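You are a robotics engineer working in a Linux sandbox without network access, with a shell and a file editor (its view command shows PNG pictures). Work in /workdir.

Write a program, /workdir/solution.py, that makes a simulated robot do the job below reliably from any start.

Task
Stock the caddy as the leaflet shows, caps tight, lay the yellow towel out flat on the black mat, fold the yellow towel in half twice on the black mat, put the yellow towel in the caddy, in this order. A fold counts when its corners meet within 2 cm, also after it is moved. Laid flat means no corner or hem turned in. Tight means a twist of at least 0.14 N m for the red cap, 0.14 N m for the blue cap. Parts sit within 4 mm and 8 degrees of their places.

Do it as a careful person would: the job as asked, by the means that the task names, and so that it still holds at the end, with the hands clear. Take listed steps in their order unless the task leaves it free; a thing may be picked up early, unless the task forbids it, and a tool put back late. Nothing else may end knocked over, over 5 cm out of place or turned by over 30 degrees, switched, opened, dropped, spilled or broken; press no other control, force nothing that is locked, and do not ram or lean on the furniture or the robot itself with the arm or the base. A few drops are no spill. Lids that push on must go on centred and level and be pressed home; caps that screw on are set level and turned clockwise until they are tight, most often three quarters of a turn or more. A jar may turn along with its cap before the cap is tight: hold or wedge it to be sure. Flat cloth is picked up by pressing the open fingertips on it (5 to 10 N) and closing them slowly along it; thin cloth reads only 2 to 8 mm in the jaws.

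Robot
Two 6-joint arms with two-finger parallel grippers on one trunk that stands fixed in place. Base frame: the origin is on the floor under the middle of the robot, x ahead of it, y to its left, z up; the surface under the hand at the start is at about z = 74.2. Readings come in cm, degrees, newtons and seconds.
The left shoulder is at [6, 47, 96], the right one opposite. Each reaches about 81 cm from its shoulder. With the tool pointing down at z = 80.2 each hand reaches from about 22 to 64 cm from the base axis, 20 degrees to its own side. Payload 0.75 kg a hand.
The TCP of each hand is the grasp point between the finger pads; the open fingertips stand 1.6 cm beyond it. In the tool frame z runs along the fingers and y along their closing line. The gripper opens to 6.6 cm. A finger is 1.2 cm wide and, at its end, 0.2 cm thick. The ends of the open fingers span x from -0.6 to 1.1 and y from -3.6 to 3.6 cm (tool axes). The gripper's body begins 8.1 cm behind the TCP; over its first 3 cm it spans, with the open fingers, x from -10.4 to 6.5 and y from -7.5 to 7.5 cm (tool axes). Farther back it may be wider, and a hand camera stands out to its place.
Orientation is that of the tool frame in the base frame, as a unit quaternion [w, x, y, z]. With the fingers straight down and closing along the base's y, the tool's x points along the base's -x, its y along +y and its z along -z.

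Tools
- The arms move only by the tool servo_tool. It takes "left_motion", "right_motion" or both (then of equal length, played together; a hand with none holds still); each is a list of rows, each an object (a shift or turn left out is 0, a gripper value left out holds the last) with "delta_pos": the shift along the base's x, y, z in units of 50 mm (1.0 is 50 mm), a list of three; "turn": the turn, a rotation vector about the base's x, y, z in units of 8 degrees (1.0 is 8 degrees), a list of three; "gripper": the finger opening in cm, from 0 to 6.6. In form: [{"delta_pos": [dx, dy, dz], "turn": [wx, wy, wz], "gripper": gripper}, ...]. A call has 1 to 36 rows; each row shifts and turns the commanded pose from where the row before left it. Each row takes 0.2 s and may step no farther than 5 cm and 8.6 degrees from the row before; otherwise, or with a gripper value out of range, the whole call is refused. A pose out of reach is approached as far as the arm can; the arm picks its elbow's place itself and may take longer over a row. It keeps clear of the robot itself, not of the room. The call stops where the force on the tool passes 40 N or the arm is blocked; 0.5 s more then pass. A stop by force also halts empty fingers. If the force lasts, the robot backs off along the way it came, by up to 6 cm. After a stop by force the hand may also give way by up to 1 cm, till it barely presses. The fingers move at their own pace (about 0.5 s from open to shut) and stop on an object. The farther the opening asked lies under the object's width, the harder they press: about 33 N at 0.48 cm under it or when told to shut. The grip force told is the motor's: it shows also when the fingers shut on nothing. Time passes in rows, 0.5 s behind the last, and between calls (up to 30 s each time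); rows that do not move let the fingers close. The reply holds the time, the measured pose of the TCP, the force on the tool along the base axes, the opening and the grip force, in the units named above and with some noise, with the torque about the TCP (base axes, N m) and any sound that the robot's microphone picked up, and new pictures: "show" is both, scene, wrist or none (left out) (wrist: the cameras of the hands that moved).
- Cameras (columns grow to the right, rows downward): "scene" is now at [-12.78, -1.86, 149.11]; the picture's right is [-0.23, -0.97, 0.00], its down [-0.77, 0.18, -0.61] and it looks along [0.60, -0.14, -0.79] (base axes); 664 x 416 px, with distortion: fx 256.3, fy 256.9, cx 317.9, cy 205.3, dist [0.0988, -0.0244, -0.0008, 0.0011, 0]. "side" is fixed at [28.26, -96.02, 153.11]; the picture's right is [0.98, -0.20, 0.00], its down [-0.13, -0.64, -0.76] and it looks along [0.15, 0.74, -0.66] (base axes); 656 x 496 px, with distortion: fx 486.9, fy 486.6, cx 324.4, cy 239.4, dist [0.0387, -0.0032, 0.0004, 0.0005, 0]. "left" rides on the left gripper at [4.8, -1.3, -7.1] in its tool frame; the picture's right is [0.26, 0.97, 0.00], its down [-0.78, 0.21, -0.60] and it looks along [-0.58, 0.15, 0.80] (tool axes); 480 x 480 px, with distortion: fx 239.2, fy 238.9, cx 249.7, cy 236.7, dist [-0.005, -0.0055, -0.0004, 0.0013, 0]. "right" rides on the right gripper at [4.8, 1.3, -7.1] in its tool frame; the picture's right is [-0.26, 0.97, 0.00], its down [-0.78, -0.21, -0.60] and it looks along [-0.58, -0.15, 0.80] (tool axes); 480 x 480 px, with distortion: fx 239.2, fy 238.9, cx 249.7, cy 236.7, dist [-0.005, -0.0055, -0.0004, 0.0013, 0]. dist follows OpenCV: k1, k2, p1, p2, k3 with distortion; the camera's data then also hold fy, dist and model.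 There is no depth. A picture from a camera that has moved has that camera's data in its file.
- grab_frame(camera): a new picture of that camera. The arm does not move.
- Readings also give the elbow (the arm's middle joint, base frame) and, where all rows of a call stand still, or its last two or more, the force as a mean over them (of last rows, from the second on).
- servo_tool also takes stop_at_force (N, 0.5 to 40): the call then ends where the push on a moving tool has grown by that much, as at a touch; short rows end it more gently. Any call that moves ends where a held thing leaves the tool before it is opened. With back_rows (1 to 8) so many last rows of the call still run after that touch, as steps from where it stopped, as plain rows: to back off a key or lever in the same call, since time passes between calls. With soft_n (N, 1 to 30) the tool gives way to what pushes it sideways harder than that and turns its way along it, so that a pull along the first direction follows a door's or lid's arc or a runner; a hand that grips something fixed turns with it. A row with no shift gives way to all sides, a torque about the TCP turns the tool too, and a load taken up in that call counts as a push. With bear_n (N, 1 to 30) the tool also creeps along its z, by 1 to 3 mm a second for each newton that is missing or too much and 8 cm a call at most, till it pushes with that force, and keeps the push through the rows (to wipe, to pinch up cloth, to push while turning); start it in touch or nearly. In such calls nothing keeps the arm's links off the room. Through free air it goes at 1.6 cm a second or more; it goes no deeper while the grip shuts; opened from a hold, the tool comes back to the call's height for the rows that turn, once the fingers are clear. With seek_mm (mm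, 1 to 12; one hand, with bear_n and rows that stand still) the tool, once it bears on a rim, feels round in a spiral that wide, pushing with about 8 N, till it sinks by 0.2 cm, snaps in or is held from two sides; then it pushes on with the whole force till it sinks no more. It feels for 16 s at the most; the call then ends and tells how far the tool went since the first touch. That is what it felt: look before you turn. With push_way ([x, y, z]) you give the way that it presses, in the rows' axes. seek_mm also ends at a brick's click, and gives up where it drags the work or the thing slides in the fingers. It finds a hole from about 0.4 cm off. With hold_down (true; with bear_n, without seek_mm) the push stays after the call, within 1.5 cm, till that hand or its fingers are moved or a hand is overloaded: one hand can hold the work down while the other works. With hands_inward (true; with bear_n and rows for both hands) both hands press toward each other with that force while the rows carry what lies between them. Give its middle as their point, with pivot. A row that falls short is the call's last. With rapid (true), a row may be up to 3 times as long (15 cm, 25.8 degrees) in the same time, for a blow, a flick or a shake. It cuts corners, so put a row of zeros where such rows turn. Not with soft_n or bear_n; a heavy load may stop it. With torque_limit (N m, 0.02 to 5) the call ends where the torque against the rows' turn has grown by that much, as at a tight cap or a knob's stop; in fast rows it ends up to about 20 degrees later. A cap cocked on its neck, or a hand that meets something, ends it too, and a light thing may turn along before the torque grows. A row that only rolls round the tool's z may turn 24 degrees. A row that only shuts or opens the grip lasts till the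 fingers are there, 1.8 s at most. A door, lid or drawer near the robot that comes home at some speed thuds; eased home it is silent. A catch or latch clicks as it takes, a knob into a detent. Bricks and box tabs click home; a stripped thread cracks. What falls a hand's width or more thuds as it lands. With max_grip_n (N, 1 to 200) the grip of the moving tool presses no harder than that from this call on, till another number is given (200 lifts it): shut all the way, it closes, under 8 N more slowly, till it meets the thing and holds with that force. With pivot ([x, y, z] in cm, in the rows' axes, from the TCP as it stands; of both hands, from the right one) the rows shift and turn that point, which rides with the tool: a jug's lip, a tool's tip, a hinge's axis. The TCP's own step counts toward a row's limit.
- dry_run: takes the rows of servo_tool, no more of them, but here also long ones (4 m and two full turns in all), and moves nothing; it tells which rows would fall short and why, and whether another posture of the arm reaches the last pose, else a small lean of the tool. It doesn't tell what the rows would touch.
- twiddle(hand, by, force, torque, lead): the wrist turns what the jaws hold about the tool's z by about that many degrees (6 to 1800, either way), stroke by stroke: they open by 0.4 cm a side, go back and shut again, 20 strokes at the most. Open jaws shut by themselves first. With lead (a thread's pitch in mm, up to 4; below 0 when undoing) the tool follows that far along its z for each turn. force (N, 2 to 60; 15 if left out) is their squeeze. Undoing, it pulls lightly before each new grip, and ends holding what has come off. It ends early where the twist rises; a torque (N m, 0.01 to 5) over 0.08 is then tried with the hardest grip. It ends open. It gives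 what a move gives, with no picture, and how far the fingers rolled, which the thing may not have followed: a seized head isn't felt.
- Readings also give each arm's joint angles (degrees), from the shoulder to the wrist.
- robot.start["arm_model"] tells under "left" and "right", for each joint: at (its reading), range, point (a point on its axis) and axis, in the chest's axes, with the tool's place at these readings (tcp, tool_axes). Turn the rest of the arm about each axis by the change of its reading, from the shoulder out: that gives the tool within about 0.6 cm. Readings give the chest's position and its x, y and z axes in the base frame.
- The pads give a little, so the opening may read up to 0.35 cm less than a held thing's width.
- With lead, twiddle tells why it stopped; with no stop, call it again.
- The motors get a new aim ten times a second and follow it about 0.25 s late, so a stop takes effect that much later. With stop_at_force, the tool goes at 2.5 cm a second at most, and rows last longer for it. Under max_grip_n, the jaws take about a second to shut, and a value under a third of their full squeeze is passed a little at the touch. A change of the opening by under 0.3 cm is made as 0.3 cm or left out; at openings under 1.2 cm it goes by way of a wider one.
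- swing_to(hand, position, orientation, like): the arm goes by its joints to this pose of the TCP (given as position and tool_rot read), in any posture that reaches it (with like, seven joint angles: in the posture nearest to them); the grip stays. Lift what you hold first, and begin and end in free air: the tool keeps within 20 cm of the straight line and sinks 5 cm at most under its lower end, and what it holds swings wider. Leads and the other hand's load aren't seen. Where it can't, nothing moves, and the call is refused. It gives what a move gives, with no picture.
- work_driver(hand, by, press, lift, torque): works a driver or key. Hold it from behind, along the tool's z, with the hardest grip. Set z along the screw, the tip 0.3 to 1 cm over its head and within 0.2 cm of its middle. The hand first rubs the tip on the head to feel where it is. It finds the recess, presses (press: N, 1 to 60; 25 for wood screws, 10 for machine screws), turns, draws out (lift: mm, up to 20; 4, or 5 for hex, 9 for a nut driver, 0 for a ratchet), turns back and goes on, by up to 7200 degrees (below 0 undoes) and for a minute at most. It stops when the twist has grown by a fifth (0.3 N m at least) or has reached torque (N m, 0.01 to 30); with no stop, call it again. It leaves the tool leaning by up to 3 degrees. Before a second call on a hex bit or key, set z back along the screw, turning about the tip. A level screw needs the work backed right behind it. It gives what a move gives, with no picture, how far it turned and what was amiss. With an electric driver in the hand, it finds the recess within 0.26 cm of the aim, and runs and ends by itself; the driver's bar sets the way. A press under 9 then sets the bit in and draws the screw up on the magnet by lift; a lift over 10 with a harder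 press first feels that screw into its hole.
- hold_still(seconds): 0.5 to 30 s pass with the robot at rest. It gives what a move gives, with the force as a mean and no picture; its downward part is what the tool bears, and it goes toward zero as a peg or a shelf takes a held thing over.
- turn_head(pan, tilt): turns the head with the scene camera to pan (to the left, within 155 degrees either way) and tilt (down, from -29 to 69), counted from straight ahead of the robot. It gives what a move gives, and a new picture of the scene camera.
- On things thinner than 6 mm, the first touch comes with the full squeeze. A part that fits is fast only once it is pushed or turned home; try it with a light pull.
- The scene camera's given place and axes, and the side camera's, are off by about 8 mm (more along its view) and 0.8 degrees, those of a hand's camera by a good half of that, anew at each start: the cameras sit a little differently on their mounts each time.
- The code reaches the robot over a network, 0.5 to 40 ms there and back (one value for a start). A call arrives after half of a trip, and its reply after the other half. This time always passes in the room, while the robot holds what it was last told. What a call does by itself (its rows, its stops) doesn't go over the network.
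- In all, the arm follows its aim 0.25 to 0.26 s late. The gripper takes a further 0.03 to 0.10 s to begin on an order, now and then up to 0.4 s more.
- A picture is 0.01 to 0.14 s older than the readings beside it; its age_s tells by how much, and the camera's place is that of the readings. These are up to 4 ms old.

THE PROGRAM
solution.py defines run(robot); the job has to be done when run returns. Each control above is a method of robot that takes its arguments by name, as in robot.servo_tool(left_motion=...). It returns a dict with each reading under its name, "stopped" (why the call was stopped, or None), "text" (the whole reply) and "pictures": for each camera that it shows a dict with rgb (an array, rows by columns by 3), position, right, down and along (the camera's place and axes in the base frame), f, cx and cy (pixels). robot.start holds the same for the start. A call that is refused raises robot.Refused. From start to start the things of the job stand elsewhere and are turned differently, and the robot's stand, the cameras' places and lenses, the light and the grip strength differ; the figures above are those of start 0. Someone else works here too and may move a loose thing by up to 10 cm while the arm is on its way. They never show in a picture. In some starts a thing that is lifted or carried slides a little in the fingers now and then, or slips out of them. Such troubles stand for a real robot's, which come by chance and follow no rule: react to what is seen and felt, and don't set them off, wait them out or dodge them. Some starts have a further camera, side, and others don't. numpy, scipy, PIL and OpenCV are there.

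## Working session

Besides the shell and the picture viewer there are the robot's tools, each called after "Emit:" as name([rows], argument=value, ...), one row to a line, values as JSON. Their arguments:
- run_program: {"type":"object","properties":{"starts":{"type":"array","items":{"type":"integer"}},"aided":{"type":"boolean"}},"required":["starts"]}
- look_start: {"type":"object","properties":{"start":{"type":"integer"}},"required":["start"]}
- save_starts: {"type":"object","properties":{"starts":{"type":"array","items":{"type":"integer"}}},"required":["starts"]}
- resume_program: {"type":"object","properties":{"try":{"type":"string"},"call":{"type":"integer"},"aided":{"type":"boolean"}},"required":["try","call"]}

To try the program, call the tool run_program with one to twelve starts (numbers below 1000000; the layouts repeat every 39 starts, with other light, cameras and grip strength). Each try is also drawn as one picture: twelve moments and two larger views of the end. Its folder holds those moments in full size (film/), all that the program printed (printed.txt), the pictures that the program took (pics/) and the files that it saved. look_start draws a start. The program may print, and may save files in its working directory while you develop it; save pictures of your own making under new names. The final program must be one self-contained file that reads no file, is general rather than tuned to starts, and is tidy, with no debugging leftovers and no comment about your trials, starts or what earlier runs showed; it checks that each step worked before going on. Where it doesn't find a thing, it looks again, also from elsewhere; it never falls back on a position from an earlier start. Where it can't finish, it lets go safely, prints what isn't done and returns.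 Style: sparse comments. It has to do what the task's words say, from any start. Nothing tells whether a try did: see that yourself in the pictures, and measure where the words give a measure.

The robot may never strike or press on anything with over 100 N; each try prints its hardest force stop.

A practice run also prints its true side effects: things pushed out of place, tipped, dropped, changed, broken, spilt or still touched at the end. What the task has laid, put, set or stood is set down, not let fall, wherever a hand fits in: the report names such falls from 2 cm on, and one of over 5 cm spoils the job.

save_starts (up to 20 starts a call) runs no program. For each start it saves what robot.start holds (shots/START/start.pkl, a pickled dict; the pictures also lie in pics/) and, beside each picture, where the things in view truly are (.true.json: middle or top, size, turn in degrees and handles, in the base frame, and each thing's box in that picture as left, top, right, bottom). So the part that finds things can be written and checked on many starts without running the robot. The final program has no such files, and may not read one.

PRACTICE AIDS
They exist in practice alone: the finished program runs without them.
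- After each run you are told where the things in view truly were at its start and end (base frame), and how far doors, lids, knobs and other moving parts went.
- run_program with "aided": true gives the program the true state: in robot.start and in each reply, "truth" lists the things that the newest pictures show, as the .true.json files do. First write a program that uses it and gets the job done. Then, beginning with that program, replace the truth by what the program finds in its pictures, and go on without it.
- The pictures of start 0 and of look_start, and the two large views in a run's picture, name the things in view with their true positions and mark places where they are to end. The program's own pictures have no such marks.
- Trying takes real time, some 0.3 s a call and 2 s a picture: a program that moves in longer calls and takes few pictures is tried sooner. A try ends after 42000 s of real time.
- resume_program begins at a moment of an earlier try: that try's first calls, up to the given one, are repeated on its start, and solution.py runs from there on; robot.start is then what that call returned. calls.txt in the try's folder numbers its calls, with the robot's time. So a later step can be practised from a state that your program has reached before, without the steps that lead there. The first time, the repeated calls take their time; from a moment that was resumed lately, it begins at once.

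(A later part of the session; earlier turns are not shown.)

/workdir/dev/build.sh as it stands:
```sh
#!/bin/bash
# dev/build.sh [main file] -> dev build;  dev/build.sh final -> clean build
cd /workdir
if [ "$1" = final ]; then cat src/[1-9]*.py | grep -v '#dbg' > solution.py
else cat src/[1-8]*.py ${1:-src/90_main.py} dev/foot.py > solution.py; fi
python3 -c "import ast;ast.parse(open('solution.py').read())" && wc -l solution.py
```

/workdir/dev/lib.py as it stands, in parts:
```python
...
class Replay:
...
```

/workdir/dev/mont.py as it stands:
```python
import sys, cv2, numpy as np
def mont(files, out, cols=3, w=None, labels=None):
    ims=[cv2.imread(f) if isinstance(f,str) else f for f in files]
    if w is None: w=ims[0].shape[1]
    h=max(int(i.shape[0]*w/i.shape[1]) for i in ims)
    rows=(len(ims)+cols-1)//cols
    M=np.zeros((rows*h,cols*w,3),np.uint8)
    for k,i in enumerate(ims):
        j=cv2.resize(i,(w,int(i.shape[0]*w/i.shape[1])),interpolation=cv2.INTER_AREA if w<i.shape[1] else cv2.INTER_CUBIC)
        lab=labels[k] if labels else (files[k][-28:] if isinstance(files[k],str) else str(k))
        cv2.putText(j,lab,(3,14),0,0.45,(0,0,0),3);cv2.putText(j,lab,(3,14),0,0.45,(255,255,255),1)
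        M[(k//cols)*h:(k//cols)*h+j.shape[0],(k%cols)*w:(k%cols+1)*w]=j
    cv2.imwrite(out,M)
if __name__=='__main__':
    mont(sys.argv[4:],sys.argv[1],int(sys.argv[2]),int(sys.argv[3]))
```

```bash
cd /workdir && cat dev/stages.py; cat dev/t62.py; cat dev/trace.py; cat dev/foot.py; cat dev/t61.py
```

```text
import sys,re,json,glob,numpy as np,itertools
np.set_printoptions(precision=1,suppress=True,linewidth=200)
def own(l):
    m=re.search(r'own (\[\[.*\]\])',l); return np.array(json.loads(m.group(1))) if m else None
for d in sorted(glob.glob(f'runs/{sys.argv[1]}_start*'),key=lambda s:int(s.split('start')[1])):
    L=open(d+'/notes.txt').read().split('\n'); S=[i for i,l in enumerate(L) if '@survey' in l]
    ends=[i for i,l in enumerate(L) if ' ends ' in l]
    out=d.split('start')[1]+':'
    for e in ends:
        flat=L[max(i for i in S if i<e)]; out+=f" flat@{flat.split()[0]} {flat.split()[4]}"
        nx=[i for i in S if i>e]
        c=own(L[nx[0]]); o=np.argsort(c[:,0]); near,far=o[:2],o[2:]
        # held (top) corners: those high at @over
        ov=own(L[max(i for i in range(e) if '@over' in L[i])]); key=lambda k:ov[k,2]
        near=sorted(near,key=key); far=sorted(far,key=key)
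        out+=f" | f1 near {(c[near[1]]-c[near[0]])[:2]} far {(c[far[1]]-c[far[0]])[:2]}"
        order=[far[0],far[1],near[1],near[0]]
        e2=[i for i,l in enumerate(L) if ' end ' in l and i>e]
        if e2 and len(nx)>1 and e2[0]<nx[1]:
            c=own(L[nx[1]])[order]; sp=max(np.linalg.norm((a-b)[:2]) for a,b in itertools.combinations(c,2))
            out+=f" | f2@{L[nx[1]].split()[0]} {sp:.1f} {(c[1]-c[0])[:2]}{(c[2]-c[0])[:2]}{(c[3]-c[0])[:2]} z{c[:,2].max():.1f}"
            p=[l for l in L[nx[1]:] if '@peeled' in l]
            if p:
                c=own(p[0])[order]; out+=f" | peel {float(p[0].split()[2]):.1f} {c[:,2]-74}"
            if len(nx)>2:
                c=own(L[nx[2]])[order]; sp=max(np.linalg.norm((a-b)[:2]) for a,b in itertools.combinations(c,2)); out+=f" | end {sp:.1f}"
    print(out)
# stack pinches: depth of each tip beyond the fingers before / after closing
import sys,glob,re,ast,numpy as np,math
def own(l): return np.array(ast.literal_eval(l.split(' own ')[1].split()[0]))
def vecs(l): return [np.array(list(map(float,v.split()))) for v in re.findall(r'\[([-\d. ]+)\]',l)]
for run in sys.argv[1:]:
  for f in sorted(glob.glob(f'/workdir/runs/{run}_start*/notes.txt')):
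    L=open(f).read().split('\n'); last=None
    for i,l in enumerate(L):
        if ' own [[' in l: 
            last=own(l)
        if ' find stack' in l and last is not None:
            v=vecs(l); 
            try:
                p=next(x for x in L[i:] if ' pressed [' in x); s=next(x for x in L[i:] if '@shut' in x); g=next(x for x in L[i:] if ' grip [' in x)
            except StopIteration: continue
            ft=vecs(p)[-1]; w=v[2]/np.linalg.norm(v[2]); a=np.array([-w[1],w[0],0])
            o=np.argsort(own(s)[:,2])
            d0=(ft-last)@w; d1=(ft-own(s))@w
            pe=next((x for x in L[i:i+14] if '@peeled' in x),''); 
            fr=next((x for x in L[i:] if ('@freed' in x or '@end' in x) and own(x)[:,1].min()<-35),None)
            sp=lambda c:max(np.linalg.norm(c[:,None,:2]-c[None,:,:2],axis=2).ravel())
            print(f.split('/')[-2][4:].replace('start','')+':'+l.split()[0],'sp %.1f'%sp(last),'g %.1f'%np.linalg.norm(v[2]),'d0',np.round(d0[o],1),'lat',np.round(((last-ft)@a)[o],1),'d1',np.round(d1[o],1),'z',np.round(own(s)[o,2]-74.2,1),'w',g.split('] ')[1].split()[0],'left',pe.split()[2] if pe else '', 'end %.1f'%sp(own(fr)) if fr else '')
import sys,re,json
# usage: trace.py run_start from to
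for a in sys.argv[1:]:
    run,lo,hi=a.split(':'); print('==',run)
    last=None
    for l in open(f'/workdir/runs/{run}/notes.txt'):
        w=l.split()
        if not w[0].isdigit() or not int(lo)<=int(w[0])<=int(hi): continue
        if w[1][0]=='@':
            c=eval(l[l.rindex('own ')+4:]) or []
            print(w[0],w[1].ljust(9),(w[2] if w[2] in('left','right') else '').ljust(5),'  '.join('%5.1f %5.1f %4.1f'%(p[0],p[1],p[2]-74.2) for p in c))
        elif w[1] in('find','grip','end','ends','open','FAIL','RESYNC','folded'): print(l.strip()[:130])


# ---- development harness
import pickle, traceback, time as _time
LOG, TRUTH, NOTES = [], {}, []
np.set_printoptions(suppress=True, precision=2, linewidth=200)
def _fmt(a):
    if isinstance(a, (float, np.floating)): return '%.2f' % a
    if isinstance(a, np.ndarray) and a.ndim == 1: return '[' + ' '.join('%.2f' % x for x in a) + ']'
    return str(a).replace('\n', ' ')
def note(*a):
    NOTES.append('%d %s' % (len(LOG) - 1, ' '.join(map(_fmt, a))))
    if ECHO: print(NOTES[-1])
ECHO = False
def truth(name, key):
    return np.array(TRUTH[name][key], float) if name in TRUTH and key in TRUTH[name] else np.full(3, np.nan)
def _tn(part): return part.colour + (' cap' if part.kind == 'cap' else ' sample bottle')
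def foot_of(part): return truth(_tn(part), 'centre') - part.height / 2 * UP
def well_of(part): return at_height(truth('black mat', 'top') + vec(7.97, -36.5 + (5.79 if part.colour == 'red' else -5.79), 0), CADDY_TOP)
def yaws(part): return 'yaw cap %s bottle %s tilt %s' % (truth(part.colour + ' cap', 'yaw'), truth(part.colour + ' sample bottle', 'yaw'), truth(part.colour + ' cap', 'tilt'))
OPT = {"rounds": 9, "tries": 1, "late": 750, "order": 1, "again": 800}
def choose(rig): OPT["order"] = 1 - 2 * (int(abs(rig.scene_error[0]) * 1e4) % 2); note("OPT", OPT)
def clock(): return max(e['reply'].get('clock', 0) for e in LOG[-12:])
def towel():
    t = TRUTH.get('yellow towel', {})
    return 'open %s top %s own %s' % (t.get('lies_open'), t.get('top_z'), str(t.get('own_corners')).replace(' ', ''))
def report(tag, shape): note('@' + tag, shape.area, towel())
def snap(rig, arm, tag):
    rig.picture(arm.name if arm else 'scene')
    if not arm:
        try: rig.picture('side')
        except Exception: pass
    note('@' + tag, arm.name if arm else '', towel())
class _Tap:
    def __init__(self, robot):
        self._r, self.Refused, self.start = robot, robot.Refused, robot.start
        self._keep('start', {}, robot.start)
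    def _keep(self, name, args, reply):
        r = dict(reply); r['pictures'] = {c: {k: v for k, v in p.items() if k != 'rgb'} for c, p in reply.get('pictures', {}).items()}
        LOG.append({'call': name, 'args': args, 'reply': r, 'real': _time.time()})
        for t in reply.get('truth') or []: TRUTH[t['name']] = t
    def __getattr__(self, name):
        def call(**args):
            reply = getattr(self._r, name)(**args); self._keep(name, args, reply); return reply
        return call
_run = run
def run(robot):
    try:
        _run(_Tap(robot))
    except Exception:
        note('EXC', traceback.format_exc()); print(traceback.format_exc()[-330:])
    finally:
        if not ECHO:
            pickle.dump(LOG, open('log.pkl', 'wb')); open('notes.txt', 'w').write('\n'.join(NOTES) + '\n')
# usage: t61.py RUN tag,tag starts... : the pictures of the first snaps with these tags after the packet
exec(open('/workdir/dev/lib.py').read())
fs=[];lab=[]
for s in sys.argv[3:]:
    r=Replay(f'{sys.argv[1]}_start{s}'); L=[l.split() for l in open(r.dir+'/notes.txt') if l.split()[0].isdigit()]
    k=next(i for i,w in enumerate(L) if w[1]=='@'+os.environ.get('FROM','packet'))
    for tag in sys.argv[2].split(','):
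        w=next((w for w in L[k:] if w[1]=='@'+tag),None)
        c=[(n,c) for (n,c) in r.files if w and n==int(w[0])]
        fs.append(r.files[c[0]] if c else fs[-1]); lab.append(f'{s} {tag} {w and w[0]}')
mont(fs,'v/a.png',len(sys.argv[2].split(',')),int(os.environ.get('W',320)),lab)
```

```bash
cd /workdir && python3 dev/t62.py 048; for s in 3 31 7 30 8 14 15 16 12 17 28; do echo "== $s"; grep -E "@end|protrusion|squeeze|@stowed|FAIL|@peeled" runs/048_start$s/notes.txt | awk '{ $0=substr($0,1,110); print }' | tail -12; done
```

```text
12:463 sp 32.7 g 2.3 d0 [-25.4 -26.1   1.6   2.4] lat [-16.3 -16.2  -1.1  -0.1] d1 [-23.8 -24.3   1.4   1.7] z [0.8 0.9 2.3 2.4] w 0.32 left 0.00 end 24.5
12:534 sp 3.3 g 2.2 d0 [ 2.3  2.3 -0.5 -0.8] lat [ 0.2 -0.5 -0.1  0.3] d1 [ 1.8  2.1 -0.8 -2.3] z [0.6 0.9 3.  3.9] w 0.27 left 8.06 end 24.5
12:564 sp 11.7 g 2.0 d0 [ 2.   1.7 -6.7 -0.2] lat [-0.4 -1.3  6.8 -1.6] d1 [ 1.3  1.7 -6.3 -0.5] z [1.6 1.7 2.3 4.3] w 0.34 left 0.00 end 24.5
14:500 sp 32.0 g 2.3 d0 [-15.  -14.7   2.1   2.4] lat [-26.1 -26.9  -0.    0.1] d1 [-15.  -14.7   1.1   0.2] z [0.5 0.5 1.7 2.6] w 0.30 left 0.00 end 2.0
14:561 sp 2.6 g 2.2 d0 [1.9 2.7 0.3 0.6] lat [-0.1  0.3 -0.6 -0.6] d1 [ 1.5  1.5 -0.1 -0.3] z [1.6 2.2 2.5 2.8] w 0.33 left 0.00 end 2.0
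15:775 sp 32.1 g 2.3 d0 [-17.9   2.4 -17.5   1.9] lat [-24.7   0.2 -23.6   0.1] d1 [-16.8   1.5 -17.    1.6] z [0.1 0.5 1.2 2. ] w 0.23 left 0.00 end 2.3
15:835 sp 3.0 g 2.4 d0 [ 2.3  1.9  1.6 -0.6] lat [ 0.2  0.1  0.7 -0.1] d1 [ 1.8  0.7  0.9 -1.4] z [0.9 2.6 3.  3.3] w 0.35 left 0.00 end 2.3
16:722 sp 32.4 g 2.6 d0 [  2.3 -11.7 -11.    3. ] lat [  0.6 -28.6 -27.4  -0.2] d1 [  1.4 -10.9 -10.2   2.6] z [0.1 0.1 0.3 1.1] w 0.36 left 0.00 end 27.3
16:782 sp 10.1 g 2.4 d0 [ 2.7  1.6 -7.5 -7. ] lat [-0.3  1.1  0.1  2.2] d1 [ 1.9  0.9 -8.1 -8.2] z [0.1 0.8 3.2 5.1] w 0.34 left 0.00 end 27.3
17:545 sp 31.6 g 1.8 d0 [-19.8 -22.5   2.2   1.5] lat [-20.9 -19.2   0.4   0.6] d1 [-19.4 -22.    0.4   1. ] z [0.1 0.2 1.  1.1] w 0.43 left 0.00 end 36.3
17:605 sp 3.7 g 1.5 d0 [ 1.8 -1.6 -0.4 -0.5] lat [ 0.5 -0.8 -0.8  0.3] d1 [ 0.6 -2.1 -0.3 -0.8] z [0.1 0.7 1.8 3.7] w 0.65 left 0.18 end 36.3
28:572 sp 32.7 g 2.5 d0 [-18.2 -20.3   1.8   3.7] lat [-23.4 -22.6   1.1  -0.3] d1 [-16.5 -20.3   1.2   2.4] z [0.2 0.4 0.9 3.1] w 0.34 left 0.00 
3:447 sp 32.2 g 2.2 d0 [-22.6 -22.3   1.5   1.9] lat [-21.4 -21.   -0.6  -0.5] d1 [-22.2 -20.1   0.4   0.9] z [0.1 0.5 1.7 1.8] w 0.34 left 0.00 end 2.1
3:519 sp 4.2 g 1.1 d0 [1.3 0.7 0.8 0.2] lat [-0.5 -2.3  2.  -1.5] d1 [0.8 1.8 1.1 0.3] z [0.1 0.8 0.9 2.2] w 0.36 left 0.00 end 2.1
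30:607 sp 32.1 g 2.3 d0 [  2.2 -22.  -22.2   1.3] lat [  0.  -20.8 -20.8  -0.4] d1 [  1.7 -21.4 -21.6   0.4] z [0.1 0.5 0.7 0.9] w 0.43 left 0.00 end 2.1
30:667 sp 3.8 g 2.2 d0 [ 2.4  2.5 -0.9 -0.4] lat [ 0.2 -0.  -1.6  1.3] d1 [2.3 2.  1.4 1.1] z [0.7 1.1 2.3 4.2] w 0.41 left 0.00 end 2.1
31:470 sp 32.4 g 2.6 d0 [-15.2 -15.4   2.8   2.6] lat [-27.3 -25.5  -0.8  -0.2] d1 [-14.4 -14.6   1.6   2. ] z [0.1 0.3 0.7 1.2] w 0.34 left 0.00 end 3.3
31:530 sp 5.8 g 2.4 d0 [ 0.6  3.1 -0.7 -2.7] lat [2.4 0.8 1.5 1.4] d1 [ 1.2  1.9 -0.5 -2.2] z [0.  0.7 1.2 4.7] w 0.22 left 0.00 end 3.3
7:484 sp 31.9 g 2.1 d0 [-17.2 -18.    1.6   1.3] lat [-25.4 -24.9   0.    0.5] d1 [-17.2 -17.4   0.6   0.5] z [0.1 0.7 1.  1.4] w 0.32 left 0.00 end 2.1
7:544 sp 1.5 g 2.6 d0 [2.4 2.1 1.9 1. ] lat [-0.5 -1.8 -0.7 -0.9] d1 [2.1 1.3 0.6 0.2] z [0.5 2.4 2.5 4.3] w 0.42 left 0.02 end 2.1
8:462 sp 32.3 g 2.7 d0 [-17.7   3.7 -18.1   3.1] lat [-23.2   0.9 -22.7   1.1] d1 [-17.7   3.1 -18.1   2.6] z [0.1 0.5 0.5 1.2] w 0.40 left 0.00 end 2.4
8:522 sp 3.4 g 2.5 d0 [ 2.3  0.6  1.9 -0.9] lat [ 1.2 -0.4  0.8  0.1] d1 [ 1.4  0.2  1.3 -1. ] z [2.2 2.4 2.8 4. ] w 0.35 left 0.00 end 2.4
== 3
322 squeeze 32.70 33.00
359 squeeze 10.80 10.00 10.70 10.30
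399 squeeze 32.60 33.50 32.70 32.90
454 squeeze 25.50 25.30
458 @peeled 0.00 open 0.43 top 83.4 own [[59.1,-20.7,74.8],[32.4,-16.3,82.3],[32.0,-16.7,82.5],[60.8,-19.3,74.
469 squeeze 25.30 25.50
480 squeeze 32.70 33.20
487 @end [48.09 -22.03 74.40] [1.69 1.48 0.00] [42.11 -16.44 74.40] 10.00 open 0.26 top 86.0 own [[46.4,-24.3,
514 protrusion [0.30 -1.40 0.00] 1.43
526 squeeze 8.30 7.90
530 @peeled 0.00 open 0.2 top 82.3 own [[45.6,-20.9,80.3],[46.2,-21.3,80.2],[45.3,-20.1,81.7],[45.4,-20.5,79.6
555 @stowed 155.94 [-1.46 2.36 0.00] 10.72 open 0.18 top 78.3 own [[44.4,-62.6,75.1],[46.7,-60.1,74.5],[45.8,-
== 31
330 squeeze 7.30 6.60
340 FAIL stopped in row 24 (left hand): the force on the tool passed its limit at 40 N (the readings are from 
369 squeeze 8.30 10.80 7.80 10.70
422 squeeze 11.10 33.40 11.20 33.00
477 squeeze 11.80 11.70
481 @peeled 0.00 open 0.43 top 82.3 own [[63.7,-20.1,74.3],[62.3,-19.0,74.5],[34.9,-19.3,81.2],[35.5,-19.1,80.
492 squeeze 7.70 8.00
499 @end [50.04 -24.35 74.40] [1.27 2.40 0.00] [43.27 -19.05 74.40] 10.00 open 0.25 top 86.1 own [[49.7,-25.3,
525 protrusion [2.30 1.70 0.00] 2.86
538 squeeze 32.70 33.30
542 @peeled 0.00 open 0.21 top 83.6 own [[48.0,-21.9,79.5],[46.5,-20.7,80.8],[48.7,-22.7,80.1],[41.6,-18.7,83.
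567 @stowed 190.62 [-1.71 2.21 0.00] 10.72 open 0.2 top 78.7 own [[44.4,-65.7,74.5],[42.2,-65.4,74.7],[44.4,-6
== 7
311 squeeze 11.00 10.60
345 squeeze 5.60 5.00
396 squeeze 6.80 6.50 6.90 6.60
435 squeeze 8.50 24.00 8.90 24.20
491 squeeze 23.70 24.00
495 @peeled 0.00 open 0.46 top 82.5 own [[34.9,-17.3,81.7],[35.0,-17.6,81.4],[64.4,-18.4,75.0],[64.6,-18.8,74.
506 squeeze 14.90 14.90
513 @end [51.46 -23.01 74.40] [0.98 1.70 0.00] [45.39 -18.01 74.40] 10.00 open 0.27 top 85.9 own [[38.6,-19.6,
539 protrusion [-0.10 -0.50 0.00] 0.51
551 squeeze 23.80 24.70
555 @peeled 0.02 open 0.21 top 83.4 own [[47.3,-19.4,83.4],[48.8,-19.5,81.3],[47.8,-19.4,81.5],[48.3,-20.9,79.
580 @stowed 178.06 [-0.68 0.68 0.00] 8.82 open 0.19 top 78.5 own [[50.6,-53.8,75.4],[51.9,-53.1,74.7],[50.1,-5
== 30
433 squeeze 3.80 16.50 4.00 16.30
495 squeeze 13.50 3.20 13.90 3.80
508 squeeze 33.20 33.10
559 squeeze 6.40 5.20 5.90 5.20
614 squeeze 7.10 7.80
618 @peeled 0.00 open 0.44 top 82.6 own [[63.8,-18.8,74.9],[63.5,-18.9,74.7],[34.2,-16.8,80.0],[35.5,-15.9,80.
629 squeeze 6.90 6.40
636 @end [50.55 -22.26 74.40] [1.78 1.53 0.00] [44.36 -16.76 74.40] 10.00 open 0.24 top 85.9 own [[49.6,-22.3,
662 protrusion [-0.70 0.10 0.00] 0.71
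674 squeeze 32.60 32.70
678 @peeled 0.00 open 0.18 top 83.7 own [[47.0,-20.4,80.5],[47.4,-20.3,80.0],[46.3,-20.0,83.6],[46.4,-20.2,81.
703 @stowed 208.62 [0.78 1.14 0.00] 8.51 open 0.22 top 78.5 own [[50.6,-57.3,74.6],[50.1,-56.7,74.5],[51.0,-58
== 8
313 squeeze 33.30 32.70
350 squeeze 33.50 3.70 33.40 26.00
363 squeeze 32.90 32.80
413 squeeze 33.10 10.40 32.40 9.70
469 squeeze 7.40 7.80
473 @peeled 0.00 open 0.45 top 81.8 own [[31.0,-20.1,80.4],[61.0,-21.7,74.3],[61.1,-21.1,74.7],[31.1,-19.5,81.
484 squeeze 32.40 32.70
491 @end [51.13 -23.76 74.40] [1.70 1.92 0.00] [44.70 -18.18 74.40] 10.00 open 0.28 top 85.3 own [[35.7,-22.1,
517 protrusion [-0.50 -0.90 0.00] 1.03
529 squeeze 33.20 33.50
533 @peeled 0.00 open 0.21 top 84.6 own [[41.5,-18.9,84.6],[45.6,-22.6,81.2],[45.6,-22.5,81.8],[44.6,-21.9,81.
558 @stowed 186.88 [0.05 2.12 0.00] 10.42 open 0.19 top 78.6 own [[43.7,-66.9,77.2],[45.7,-68.2,74.5],[45.3,-6
== 14
304 squeeze 30.70 30.90
337 squeeze 31.20 31.20
412 squeeze 14.30 10.70 14.10 10.60
451 squeeze 12.50 10.70 12.50 10.90
507 squeeze 5.50 6.00
511 @peeled 0.00 open 0.47 top 82.9 own [[61.7,-18.9,74.7],[62.1,-19.6,74.7],[33.0,-16.9,82.0],[33.7,-16.0,82.
522 squeeze 5.50 5.40
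529 @end [50.98 -22.25 74.40] [1.16 1.71 0.00] [45.09 -16.87 74.40] 10.00 open 0.29 top 86.1 own [[50.1,-22.2,
556 protrusion [0.10 -0.40 0.00] 0.41
568 squeeze 4.00 3.80
572 @peeled 0.00 open 0.22 top 82.4 own [[47.3,-20.1,80.7],[47.1,-20.4,81.5],[45.9,-19.3,81.9],[45.9,-19.0,82.
597 @stowed 169.25 [-1.53 2.25 0.00] 11.01 open 0.19 top 77.9 own [[45.8,-56.6,74.6],[45.4,-57.4,74.5],[44.5,-
== 15
646 squeeze 30.90 30.90
649 FAIL stopped in row 3 (left hand): the held thing left the tool; the commanded pose is now the measured on
676 squeeze 12.20 5.20 12.40 5.40
727 squeeze 8.30 30.70 8.10 31.00
782 squeeze 20.90 21.20
786 @peeled 0.00 open 0.45 top 81.9 own [[34.2,-17.5,81.8],[34.4,-17.7,80.3],[63.3,-18.9,74.3],[62.8,-18.3,75.
797 squeeze 30.60 31.00
804 @end [50.05 -22.25 74.40] [1.33 1.80 0.00] [43.79 -17.00 74.40] 10.00 open 0.26 top 85.4 own [[37.4,-20.0,
830 protrusion [0.10 -0.50 0.00] 0.51
842 squeeze 10.90 10.90
846 @peeled 0.00 open 0.19 top 82.9 own [[46.1,-19.3,82.3],[44.6,-17.8,82.7],[46.4,-20.2,80.1],[45.7,-19.5,81.
871 @stowed 155.12 [-2.18 1.85 0.00] 9.77 open 0.18 top 78.9 own [[44.1,-52.6,74.9],[44.0,-50.6,76.2],[45.3,-5
== 16
571 squeeze 6.20 4.90
620 squeeze 13.30 11.50 13.40 11.40
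673 squeeze 6.50 16.20 6.40 16.30
729 squeeze 32.90 32.80
733 @peeled 0.00 open 0.42 top 82.2 own [[35.3,-14.8,81.3],[36.3,-14.0,80.2],[64.2,-16.2,74.3],[62.8,-16.3,74.
744 squeeze 33.00 33.00
751 @end [48.81 -18.30 74.40] [1.38 2.74 0.00] [42.23 -12.36 74.40] 10.00 open 0.24 top 85.3 own [[36.6,-16.9,
777 protrusion [0.10 -0.20 0.00] 0.22
789 squeeze 9.70 9.80
793 @peeled 0.00 open 0.18 top 81.2 own [[36.1,-10.7,75.3],[37.7,-10.2,74.8],[45.5,-16.4,79.1],[44.8,-15.8,79.
818 @stowed 325.31 [-4.32 9.00 0.00] 22.62 open 0.34 top 78.8 own [[32.3,-41.6,74.6],[34.4,-41.5,75.2],[50.2,-
818 FAIL the towel doesn't lie folded in the caddy
== 12
470 squeeze 32.70 33.40
474 @peeled 0.00 open 0.44 top 82.7 own [[60.3,-20.4,75.0],[60.7,-20.0,75.1],[32.5,-17.7,82.6],[32.0,-17.3,82.
485 squeeze 26.10 25.60
496 squeeze 6.40 6.50
503 @end [49.62 -23.11 74.40] [2.02 1.26 0.00] [43.43 -17.65 74.40] 10.00 open 0.26 top 85.6 own [[48.6,-23.3,
529 protrusion [0.10 0.30 0.00] 0.32
541 squeeze 3.60 3.90
545 @peeled 8.06 open 0.25 top 82.3 own [[46.8,-20.7,79.7],[49.0,-23.0,75.1],[36.4,-17.3,76.4],[45.2,-18.9,82.
571 squeeze 11.50 11.60
575 @peeled 0.00 open 0.2 top 83.9 own [[46.9,-20.6,81.1],[45.8,-20.9,81.1],[37.6,-16.5,74.9],[45.5,-19.1,83.9
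600 @stowed 208.00 [-3.14 1.01 0.00] 14.41 open 0.24 top 80.3 own [[47.8,-61.4,75.5],[47.4,-61.3,75.4],[26.9,-
600 FAIL the towel doesn't lie folded in the caddy
== 17
404 squeeze 32.90 33.40
456 squeeze 12.60 33.20 12.80 33.30
496 squeeze 19.80 28.50 19.60 28.00
552 squeeze 6.20 6.30
556 @peeled 0.00 open 0.44 top 82.3 own [[33.8,-15.7,81.1],[62.6,-14.2,74.5],[61.8,-17.3,74.3],[34.1,-15.1,81.
567 squeeze 11.20 10.90
574 @end [51.04 -21.68 74.40] [1.45 1.34 0.00] [44.82 -16.80 74.40] 10.00 open 0.27 top 85.8 own [[37.7,-17.4,
600 protrusion [-1.30 -0.70 0.00] 1.48
612 squeeze 15.20 15.20
616 @peeled 0.18 open 0.24 top 83.0 own [[42.4,-16.0,83.0],[49.7,-18.8,75.3],[46.9,-19.3,79.7],[46.6,-18.4,81.
641 @stowed 423.25 [1.94 15.36 0.00] 31.75 open 0.41 top 79.9 own [[28.9,-43.1,74.1],[50.8,-23.9,74.3],[32.4,-
641 FAIL the towel doesn't lie folded in the caddy
== 28
348 squeeze 5.90 6.70
381 squeeze 32.90 32.70
410 squeeze 9.70 10.80 10.60 10.60
459 squeeze 14.40 3.40 14.60 3.30
471 squeeze 33.40 32.80
522 squeeze 18.30 32.90 18.60 33.10
579 squeeze 7.50 7.40
583 @peeled 0.00 open 0.47 top 83.2 own [[61.3,-23.9,74.5],[34.2,-19.7,83.2],[34.8,-19.0,80.9],[63.9,-20.2,74.
594 squeeze 6.10 6.70
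601 @end [51.54 -23.72 74.40] [1.83 1.72 0.00] [45.38 -17.94 74.40] 10.29 open 0.3 top 85.7 own [[47.3,-27.7,7
627 protrusion [0.10 0.70 0.00] 0.71
629 FAIL the fold is not even
```

```bash
cd /workdir && for s in 12:455:535 14:492:562 15:767:836 16:714:783; do python3 dev/trace.py 048_start$s | grep -vE "^[0-9]+ (open|grip)"; done
```

```text
== 048_start12
455 @anchored right  62.1 -18.6  0.3   62.2 -19.0  1.0   30.9 -20.3  0.1   30.1 -18.2  1.4
457 @swept    right  61.9 -19.5  0.7   62.4 -19.1  0.9   30.9 -20.3  0.1   29.6 -19.5  0.7
459 @ironed   right  61.9 -19.5  0.7   62.4 -19.1  0.9   30.9 -20.2  0.1   29.7 -19.7  0.7
461 @survey          61.9 -19.5  0.7   62.4 -19.1  0.9   30.9 -20.2  0.1   29.7 -19.7  0.7
463 find stack [29.70 -19.65 74.40] [-0.80 0.60 0.00] -8.80 111.22 [1.97 1.16 0.00]
471 @shut     right  60.5 -20.4  0.8   60.9 -20.0  0.9   30.6 -19.3  2.3   30.1 -18.9  2.4
474 @peeled          60.3 -20.4  0.8   60.7 -20.0  0.9   32.5 -17.7  8.4   32.0 -17.3  8.5
476 @leant    right  60.1 -20.5  0.8   60.5 -20.1  0.9   30.7 -20.6  4.3   30.3 -20.4  4.8
478 find tip [29.30 -6.75 74.40] [-0.70 -2.00 0.00] 9.19 97.19 [2.42 -0.95 0.00]
486 @shut     left   60.0 -20.4  0.8   60.4 -20.0  0.9   30.7 -20.8  4.2   30.2 -20.6  4.6
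489 find tip [29.70 -7.35 74.40] [0.40 -0.60 0.00] 5.25 108.14 [3.02 -0.94 0.00]
497 @shut     left   60.0 -20.4  0.8   60.4 -20.0  0.9   30.7 -20.8  4.1   30.2 -20.6  4.5
503 find square [49.62 -23.11 74.40] [0.56 -3.34 0.00] 2.09 88.59 [-2.02 1.94 0.00]
503 @end             48.6 -23.3  0.8   49.0 -22.9  0.9   38.0 -20.7 10.4   37.5 -20.6 10.8
508 @down     left   48.6 -23.3  0.8   49.0 -22.9  0.9   41.6 -17.6  5.8   42.1 -17.2  6.0
511 @freed    left   48.6 -23.3  0.8   49.0 -22.9  0.9   41.9 -18.0  5.7   42.4 -17.6  5.9
516 @down     right  48.6 -23.3  0.8   49.0 -22.9  0.9   43.2 -17.6  4.9   43.6 -17.0  4.8
519 @freed    right  48.6 -23.3  0.8   49.0 -22.9  0.9   47.1 -20.3  4.6   47.7 -21.2  3.9
521 find tip [49.02 -22.63 74.40] [0.10 0.30 0.00] 1.14 126.75 [-1.44 1.39 0.00]
529 @patted   right  48.6 -23.4  0.6   49.2 -23.1  0.7   46.9 -20.8  3.3   47.4 -20.9  2.1
531 @survey          48.6 -23.4  0.6   49.2 -23.1  0.7   46.9 -20.8  3.3   47.4 -20.9  2.1
534 find stack [48.75 -23.30 74.40] [-0.50 0.20 0.00] -3.16 109.91 [-1.11 1.93 0.00]
== 048_start14
492 @anchored right  61.9 -18.8  0.5   62.4 -19.5  0.6   30.7 -19.3  0.1   30.6 -18.7  1.8
494 @swept    right  61.9 -18.8  0.5   62.4 -19.5  0.6   30.7 -19.3  0.1   30.3 -19.3  1.1
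496 @ironed   right  61.9 -18.8  0.5   62.4 -19.5  0.6   30.7 -19.3  0.1   30.4 -19.5  1.1
498 @survey          61.9 -18.8  0.5   62.4 -19.5  0.6   30.7 -19.3  0.1   30.4 -19.5  1.1
500 find stack [30.65 -19.25 74.40] [0.40 -0.50 0.00] 6.33 102.06 [1.21 1.91 0.00]
508 @shut     right  61.9 -18.8  0.5   62.3 -19.5  0.5   31.3 -18.5  1.7   31.7 -17.7  2.6
511 @peeled          61.7 -18.9  0.5   62.1 -19.6  0.5   33.0 -16.9  7.8   33.7 -16.0  8.7
513 @leant    right  61.7 -18.9  0.5   62.1 -19.6  0.5   31.4 -19.4  4.2   32.0 -19.2  5.5
515 find tip [29.70 -6.10 74.40] [-0.80 -2.60 0.00] 14.75 97.57 [2.40 -1.00 0.00]
523 @shut     left   61.7 -18.8  0.5   62.1 -19.5  0.6   31.3 -19.6  4.1   31.9 -19.4  5.3
529 find square [50.98 -22.25 74.40] [2.60 -3.00 0.00] -0.42 89.15 [-1.98 1.98 0.00]
529 @end             50.1 -22.2  0.5   50.4 -22.9  0.5   37.8 -19.6 10.2   38.3 -19.3 11.6
534 @down     left   50.2 -22.2  0.5   50.4 -23.0  0.5   44.3 -17.5  4.8   45.4 -18.8  5.1
537 @freed    left   50.2 -22.2  0.5   50.4 -23.0  0.5   44.3 -17.5  4.8   45.4 -18.8  5.1
543 @down     right  50.2 -22.2  0.5   50.4 -23.0  0.5   45.4 -17.2  3.9   46.5 -18.3  4.0
546 @freed    right  50.3 -22.2  0.4   50.4 -23.0  0.5   49.8 -20.5  1.3   50.0 -20.7  0.6
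548 find tip [50.38 -22.45 74.40] [0.10 -0.40 0.00] -3.57 107.30 [-1.41 1.41 0.00]
556 @patted   right  50.3 -22.2  0.4   50.4 -23.0  0.4   49.8 -20.5  0.7   50.0 -20.8  0.5
558 @survey          50.3 -22.2  0.4   50.4 -23.0  0.4   49.8 -20.5  0.7   50.0 -20.8  0.5
561 find stack [50.30 -22.65 74.40] [0.30 0.10 0.00] -5.48 102.43 [-1.26 1.84 0.00]
== 048_start15
767 @anchored right  33.0 -19.0  1.3   32.5 -19.5  0.2   64.5 -18.2  0.1   63.4 -17.9  1.3
769 @swept    right  32.5 -18.7  1.2   32.4 -19.6  0.2   64.5 -18.2  0.1   63.4 -17.9  1.3
771 @ironed   right  32.8 -19.2  1.4   32.4 -19.6  0.1   64.5 -18.2  0.1   63.4 -17.9  1.3
773 @survey          32.8 -19.2  1.4   32.4 -19.6  0.1   64.5 -18.2  0.1   63.4 -17.9  1.3
775 find stack [32.70 -19.60 74.40] [-0.30 0.40 0.00] 2.16 100.19 [1.38 1.85 0.00]
783 @shut     right  32.9 -18.9  2.0   33.2 -19.0  0.5   63.4 -18.8  0.1   63.0 -18.2  1.2
786 @peeled          34.2 -17.5  7.6   34.4 -17.7  6.1   63.3 -18.9  0.1   62.8 -18.3  1.2
788 @leant    right  32.8 -20.0  4.2   33.0 -19.3  2.7   63.2 -19.0  0.1   62.7 -18.4  1.2
790 find tip [30.95 -7.20 74.40] [-0.30 -2.20 0.00] 13.68 100.37 [2.44 -0.89 0.00]
798 @shut     left   32.7 -20.2  4.0   32.9 -19.4  2.5   63.0 -19.0  0.1   62.5 -18.3  1.2
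804 find square [50.05 -22.25 74.40] [0.53 -3.57 0.00] 2.23 93.73 [-2.07 1.89 0.00]
804 @end             37.4 -20.0 10.6   37.5 -19.3  8.9   49.1 -22.6  0.1   48.7 -22.0  1.1
809 @down     left   42.3 -17.2  5.5   42.0 -16.1  3.8   49.1 -22.6  0.1   48.7 -22.0  1.1
812 @freed    left   42.7 -17.6  5.5   42.4 -16.5  3.8   49.1 -22.6  0.1   48.8 -22.0  1.1
817 @down     right  44.0 -17.2  4.5   42.9 -16.5  2.8   49.1 -22.6  0.1   48.8 -22.0  1.1
820 @freed    right  48.6 -22.2  1.0   47.5 -20.0  2.3   49.1 -22.6  0.1   48.9 -22.1  1.0
822 find tip [49.44 -22.58 74.40] [0.10 -0.50 0.00] -7.45 98.31 [-1.48 1.35 0.00]
830 @patted   right  48.3 -22.3  0.7   47.7 -20.0  2.0   49.1 -22.6  0.1   48.9 -22.2  0.9
832 @survey          48.3 -22.3  0.7   47.7 -20.0  2.0   49.1 -22.6  0.1   48.9 -22.2  0.9
835 find stack [49.35 -22.65 74.40] [0.10 0.10 0.00] -3.04 100.56 [-1.33 2.02 0.00]
== 048_start16
714 @anchored right  33.2 -15.6  1.6   33.2 -15.4  0.8   65.4 -15.5  0.1   64.0 -15.6  0.4
716 @swept    right  33.2 -16.1  0.6   33.0 -15.5  0.7   65.4 -15.5  0.1   64.0 -15.6  0.4
718 @ironed   right  33.4 -16.5  0.7   33.0 -15.5  0.6   65.4 -15.5  0.1   64.0 -15.6  0.4
720 @survey          33.4 -16.5  0.7   33.0 -15.5  0.6   65.4 -15.5  0.1   64.0 -15.6  0.4
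722 find stack [33.15 -16.45 74.40] [-0.60 0.30 0.00] 13.65 93.45 [1.14 2.38 0.00]
730 @shut     right  33.7 -16.2  1.1   34.7 -15.3  0.1   64.6 -16.0  0.1   63.2 -16.1  0.3
733 @peeled          35.3 -14.8  7.1   36.3 -14.0  6.0   64.2 -16.2  0.1   62.8 -16.3  0.4
735 @leant    right  33.6 -16.8  2.9   34.5 -15.5  2.5   64.2 -16.2  0.1   62.8 -16.3  0.4
737 find tip [33.75 -5.45 74.40] [1.00 -4.20 0.00] -9.95 156.22 [2.41 -0.97 0.00]
745 @shut     left   33.5 -16.9  2.7   34.4 -15.6  2.3   64.1 -15.9  0.1   62.7 -16.0  0.3
751 find square [48.81 -18.30 74.40] [-0.37 -3.37 0.00] 1.33 89.80 [-2.00 1.96 0.00]
751 @end             36.6 -16.9  8.9   37.4 -15.4  8.5   48.6 -18.3  0.1   46.9 -18.3  0.4
756 @down     left   39.5  -9.8  5.8   40.2 -10.0  3.7   48.6 -18.3  0.1   46.9 -18.3  0.4
759 @freed    left   41.1 -11.4  5.6   41.7 -11.6  3.5   48.6 -18.3  0.1   46.9 -18.3  0.4
764 @down     right  42.1 -10.6  4.9   41.9 -11.2  2.7   48.6 -18.3  0.1   46.9 -18.3  0.5
767 @freed    right  40.5 -12.5  5.4   41.8 -10.8  3.5   48.6 -18.3  0.1   46.9 -18.3  0.4
769 find tip [48.21 -18.30 74.40] [0.10 -0.20 0.00] -2.95 97.01 [-1.43 1.40 0.00]
777 @patted   right  40.5 -12.5  5.3   41.8 -10.8  3.5   48.6 -18.3  0.1   46.9 -18.4  0.4
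779 @survey          40.5 -12.5  5.3   41.8 -10.8  3.5   48.6 -18.3  0.1   46.9 -18.4  0.4
782 find stack [48.20 -18.35 74.40] [0.20 -0.10 0.00] -0.71 97.47 [-1.54 1.85 0.00]
```

```bash
cd /workdir && python3 dev/trace.py 045_start10:0:200 | head -50; cat dev/lib.py; cat dev/res.sh
```

```text
== 045_start10
4 @down     left   50.1 -22.0  0.8   44.9 -18.5  6.1   44.2 -17.6  5.2   49.9 -22.4  0.6
5 open [-1.21 -1.01 0.31]
7 @freed    left   50.1 -22.0  0.8   45.5 -19.4  6.0   44.9 -18.5  5.2   49.9 -22.4  0.6
13 @down     right  50.1 -22.0  0.8   45.7 -18.2  4.4   44.7 -17.7  3.6   49.9 -22.4  0.7
16 @opened   right  50.1 -22.0  0.8   46.5 -18.7  5.1   44.6 -15.0  3.7   49.9 -22.4  0.6
19 @freed    right  50.2 -22.0  0.3   50.5 -22.3  0.2   50.5 -21.6  1.7   49.9 -22.5  0.2
21 find stack [50.90 -22.60 74.40] [0.80 -0.30 0.00] 1.15 99.06 [-1.29 1.33 0.00]
28 @shut     right  49.9 -21.3  1.5   50.2 -21.9  1.7   48.9 -20.7  3.8   50.0 -21.6  0.9
29 grip [-1.18 1.45 0.00] 0.37 4.60
33 @hang            47.0 -52.4 23.1   47.3 -53.0 23.2   46.3 -51.5 25.6   47.1 -52.7 22.5
36 @half            38.9 -45.0 13.8   39.2 -45.7 13.8   38.2 -44.3 16.3   39.0 -45.3 13.1
39 @down     right  35.8 -41.6  3.9   36.0 -42.2  4.2   34.3 -40.7  5.6   36.1 -42.1  3.4
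41 @opened   right  35.5 -42.2  4.3   35.0 -43.6  4.0   34.6 -38.7  6.6   34.8 -43.2  3.8
43 @freed    right  32.0 -37.0  5.2   31.8 -36.9  5.5   27.4 -33.6  3.2   33.0 -39.6  5.2
45 @bay      right  32.0 -37.0  5.2   31.8 -36.9  5.5   27.4 -33.6  3.2   33.0 -39.6  5.2
47 @end             32.0 -37.0  5.2   31.8 -36.9  5.5   27.4 -33.6  3.2   33.0 -39.6  5.2
import sys, glob, pickle, json, os
sys.path.insert(0,'/workdir/dev')
from mont import mont
for _f in sorted(glob.glob('/workdir/src/[1-8]*.py')):
    exec(compile(open(_f).read(),_f,'exec'))
np.set_printoptions(suppress=True,precision=2,linewidth=200)
def rawpose(p): return Pose(np.array(p['position'],float),Rotation.from_matrix(np.column_stack([p['right'],p['down'],p['along']])).as_matrix())
def rawview(p): return View(p,rawpose(p),colour_cast(p['rgb']))
def shot(s): return pickle.load(open(f'/workdir/shots/{s}/start.pkl','rb'))
def truths(s,c='scene'): return {t['name']:t for t in json.load(open(f'/workdir/shots/{s}/pics/000_{c}.true.json'))['things']}
def show(v): return np.ascontiguousarray(np.clip(v.rgb[...,::-1],0,255).astype(np.uint8))
def dots(im,px,col=(0,255,255),r=1):
    for a in np.asarray(px).reshape(-1,2):
        if abs(a).max()<5000: cv2.circle(im,(int(a[0]*16),int(a[1]*16)),r*12,col,-1,cv2.LINE_AA,4)
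    return im
_run_=None
def run(robot): pass
exec(compile(open('/workdir/dev/foot.py').read(),'foot','exec'))
ECHO=True
class Replay:
    Refused=RuntimeError
    def __init__(self,name,quiet=True):
        global ECHO
        self.dir=f'/workdir/runs/{name}'; self.log=pickle.load(open(self.dir+'/log.pkl','rb')); self.n=0
        self.files={}
        for c in('left','right','scene','side'):
            ns=[n for n,e in enumerate(self.log) if c in e['reply']['pictures']]; fs=sorted(glob.glob(f'{self.dir}/pics/*_{c}.png'),key=lambda f:int(os.path.basename(f).split('_')[0]))
            assert len(ns)==len(fs),(c,len(ns),len(fs))
            for n,f in zip(ns,fs): self.files[n,c]=f
        self.start=self.reply(0); TRUTH.clear(); LOG.append({})
        self.rig=Rig(self); ECHO=not quiet
        f=self.dir+'/cal.pkl'
        if os.path.exists(f):
            d=pickle.load(open(f,'rb')); self.mat=Pose(*d['mat']); self.rig.scene_error,self.rig.scene_cast=d['scene']
            for a in self.rig.arms: a.offsets,m,a.cast=d[a.name]; a.mount=Pose(*m)
        else:
            self.mat=self.rig.calibrate(); d={'mat':tuple(self.mat),'scene':(self.rig.scene_error,self.rig.scene_cast)}
            for a in self.rig.arms: d[a.name]=(a.offsets,tuple(a.mount),a.cast)
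            pickle.dump(d,open(f,'wb'))
        ECHO=True
    def reply(self,n):
        r=dict(self.log[n]['reply']); r['pictures']={c:{**p,'rgb':np.ascontiguousarray(cv2.imread(self.files[n,c])[...,::-1])} for c,p in r['pictures'].items()}
        for t in r.get('truth') or []: TRUTH[t['name']]=t
        return r
    def __getattr__(self,name):
        def call(**k):
            self.n+=1; LOG.append({}); return self.reply(self.n)
        return call
    def seek(self,n):
        """state just before call n"""
        k=n-1
        while 'left_position' not in self.log[k]['reply']: k-=1
        self.rig.note(self.log[k]['reply']); self.n=n-1
        for e in self.log[:n]:
            for t in e['reply'].get('truth') or []: TRUTH[t['name']]=t
    def view(self,n):
        self.seek(n); c=next(iter(self.log[n]['reply']['pictures']))
        return self.rig.overview() if c=='scene' else self.rig.look(getattr(self.rig,c))
    def grabs(self,cam=None): return [n for n,e in enumerate(self.log) if e['call']=='grab_frame' and cam in(None,e['args']['camera'])]
def draw(v,edges,col=(0,255,255),im=None):
    im=show(v) if im is None else im
    for e in edges: dots(im,e[2],col)
    return im
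def crops(run,items,cols=4,size=(400,300)):
    r=Replay(run); ims=[]
    for it in items:
        n,box=(it,None) if isinstance(it,int) else it
        (c,f),=[(c,f) for (k,c),f in r.files.items() if k==n]
        im=cv2.imread(f); box=box or {'scene':(220,160,480,355),'side':(150,130,470,370)}.get(c,(0,0,480,360))
        im=cv2.resize(im[box[1]:box[3],box[0]:box[2]],size,interpolation=cv2.INTER_CUBIC); cv2.putText(im,f'{n} {c}',(4,14),0,.5,(255,255,255),1); ims.append(im)
    ims+=[0*ims[0]]*(-len(ims)%cols)
    cv2.imwrite('/workdir/v/a.png',np.vstack([np.hstack(ims[i:i+cols]) for i in range(0,len(ims),cols)]))
#!/bin/bash
# dev/res.sh CALRUN exp.py : dev build for resume_program; exp.py defines go(rig, mat, folder)
cd /workdir
python3 - "$1" <<'PY' > /tmp/res_head.py
import sys,pickle,os
exec(open('/workdir/dev/lib.py').read())
import io,contextlib
with contextlib.redirect_stdout(io.StringIO()): r=Replay(sys.argv[1])
d=pickle.load(open(r.dir+'/cal.pkl','rb'))
print('CAL_RUN=%r'%sys.argv[1])
print('CAL=%r'%pickle.dumps(d,0))
print('''
def run(robot):
    d=pickle.loads(CAL); rig=Rig(robot); mat=Pose(*d['mat']); rig.scene_error,rig.scene_cast=d['scene']
    for a in rig.arms: a.offsets,m,a.cast=d[a.name]; a.mount=Pose(*m)
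    pickle.dump(d,open('cal.pkl','wb'))
    go(rig,mat,Folder(rig,mat))
''')
PY
cat /tmp/res_head.py $2 > /tmp/res_main.py
dev/build.sh /tmp/res_main.py
```

```bash
cd /workdir && cat > dev/t63.py <<'EOF'
# usage: t63.py RUN tag:k,tag:k starts... : k-th snap with the tag after the last "@end" note ('find' = look before)
exec(open('/workdir/dev/lib.py').read())
fs=[];lab=[]
for s in sys.argv[3:]:
    r=Replay(f'{sys.argv[1]}_start{s}'); L=[l.split() for l in open(r.dir+'/notes.txt') if l.split()[0].isdigit()]
    k=next(i for i,w in enumerate(L) if w[1]=='@'+os.environ.get('FROM','end'))
    for tag in sys.argv[2].split(','):
        t,j=tag.split(':'); ws=[w for w in L[k:] if w[1]==t]; w=ws[int(j)] if len(ws)>int(j) else None
        c=[(n,c) for (n,c) in r.files if w and n==int(w[0])]
        fs.append(r.files[c[0]] if c else fs[-1]); lab.append(f'{s} {t} {w and w[0]}')
mont(fs,'v/a.png',int(os.environ.get('COLS',len(sys.argv[2].split(',')))),int(os.environ.get('W',320)),lab)
EOF
W=300 python3 dev/t63.py 048 @end:0,@down:1,@freed:1,find:0,@patted:0 12 14 15 16 17
```

```text
(no output)
```

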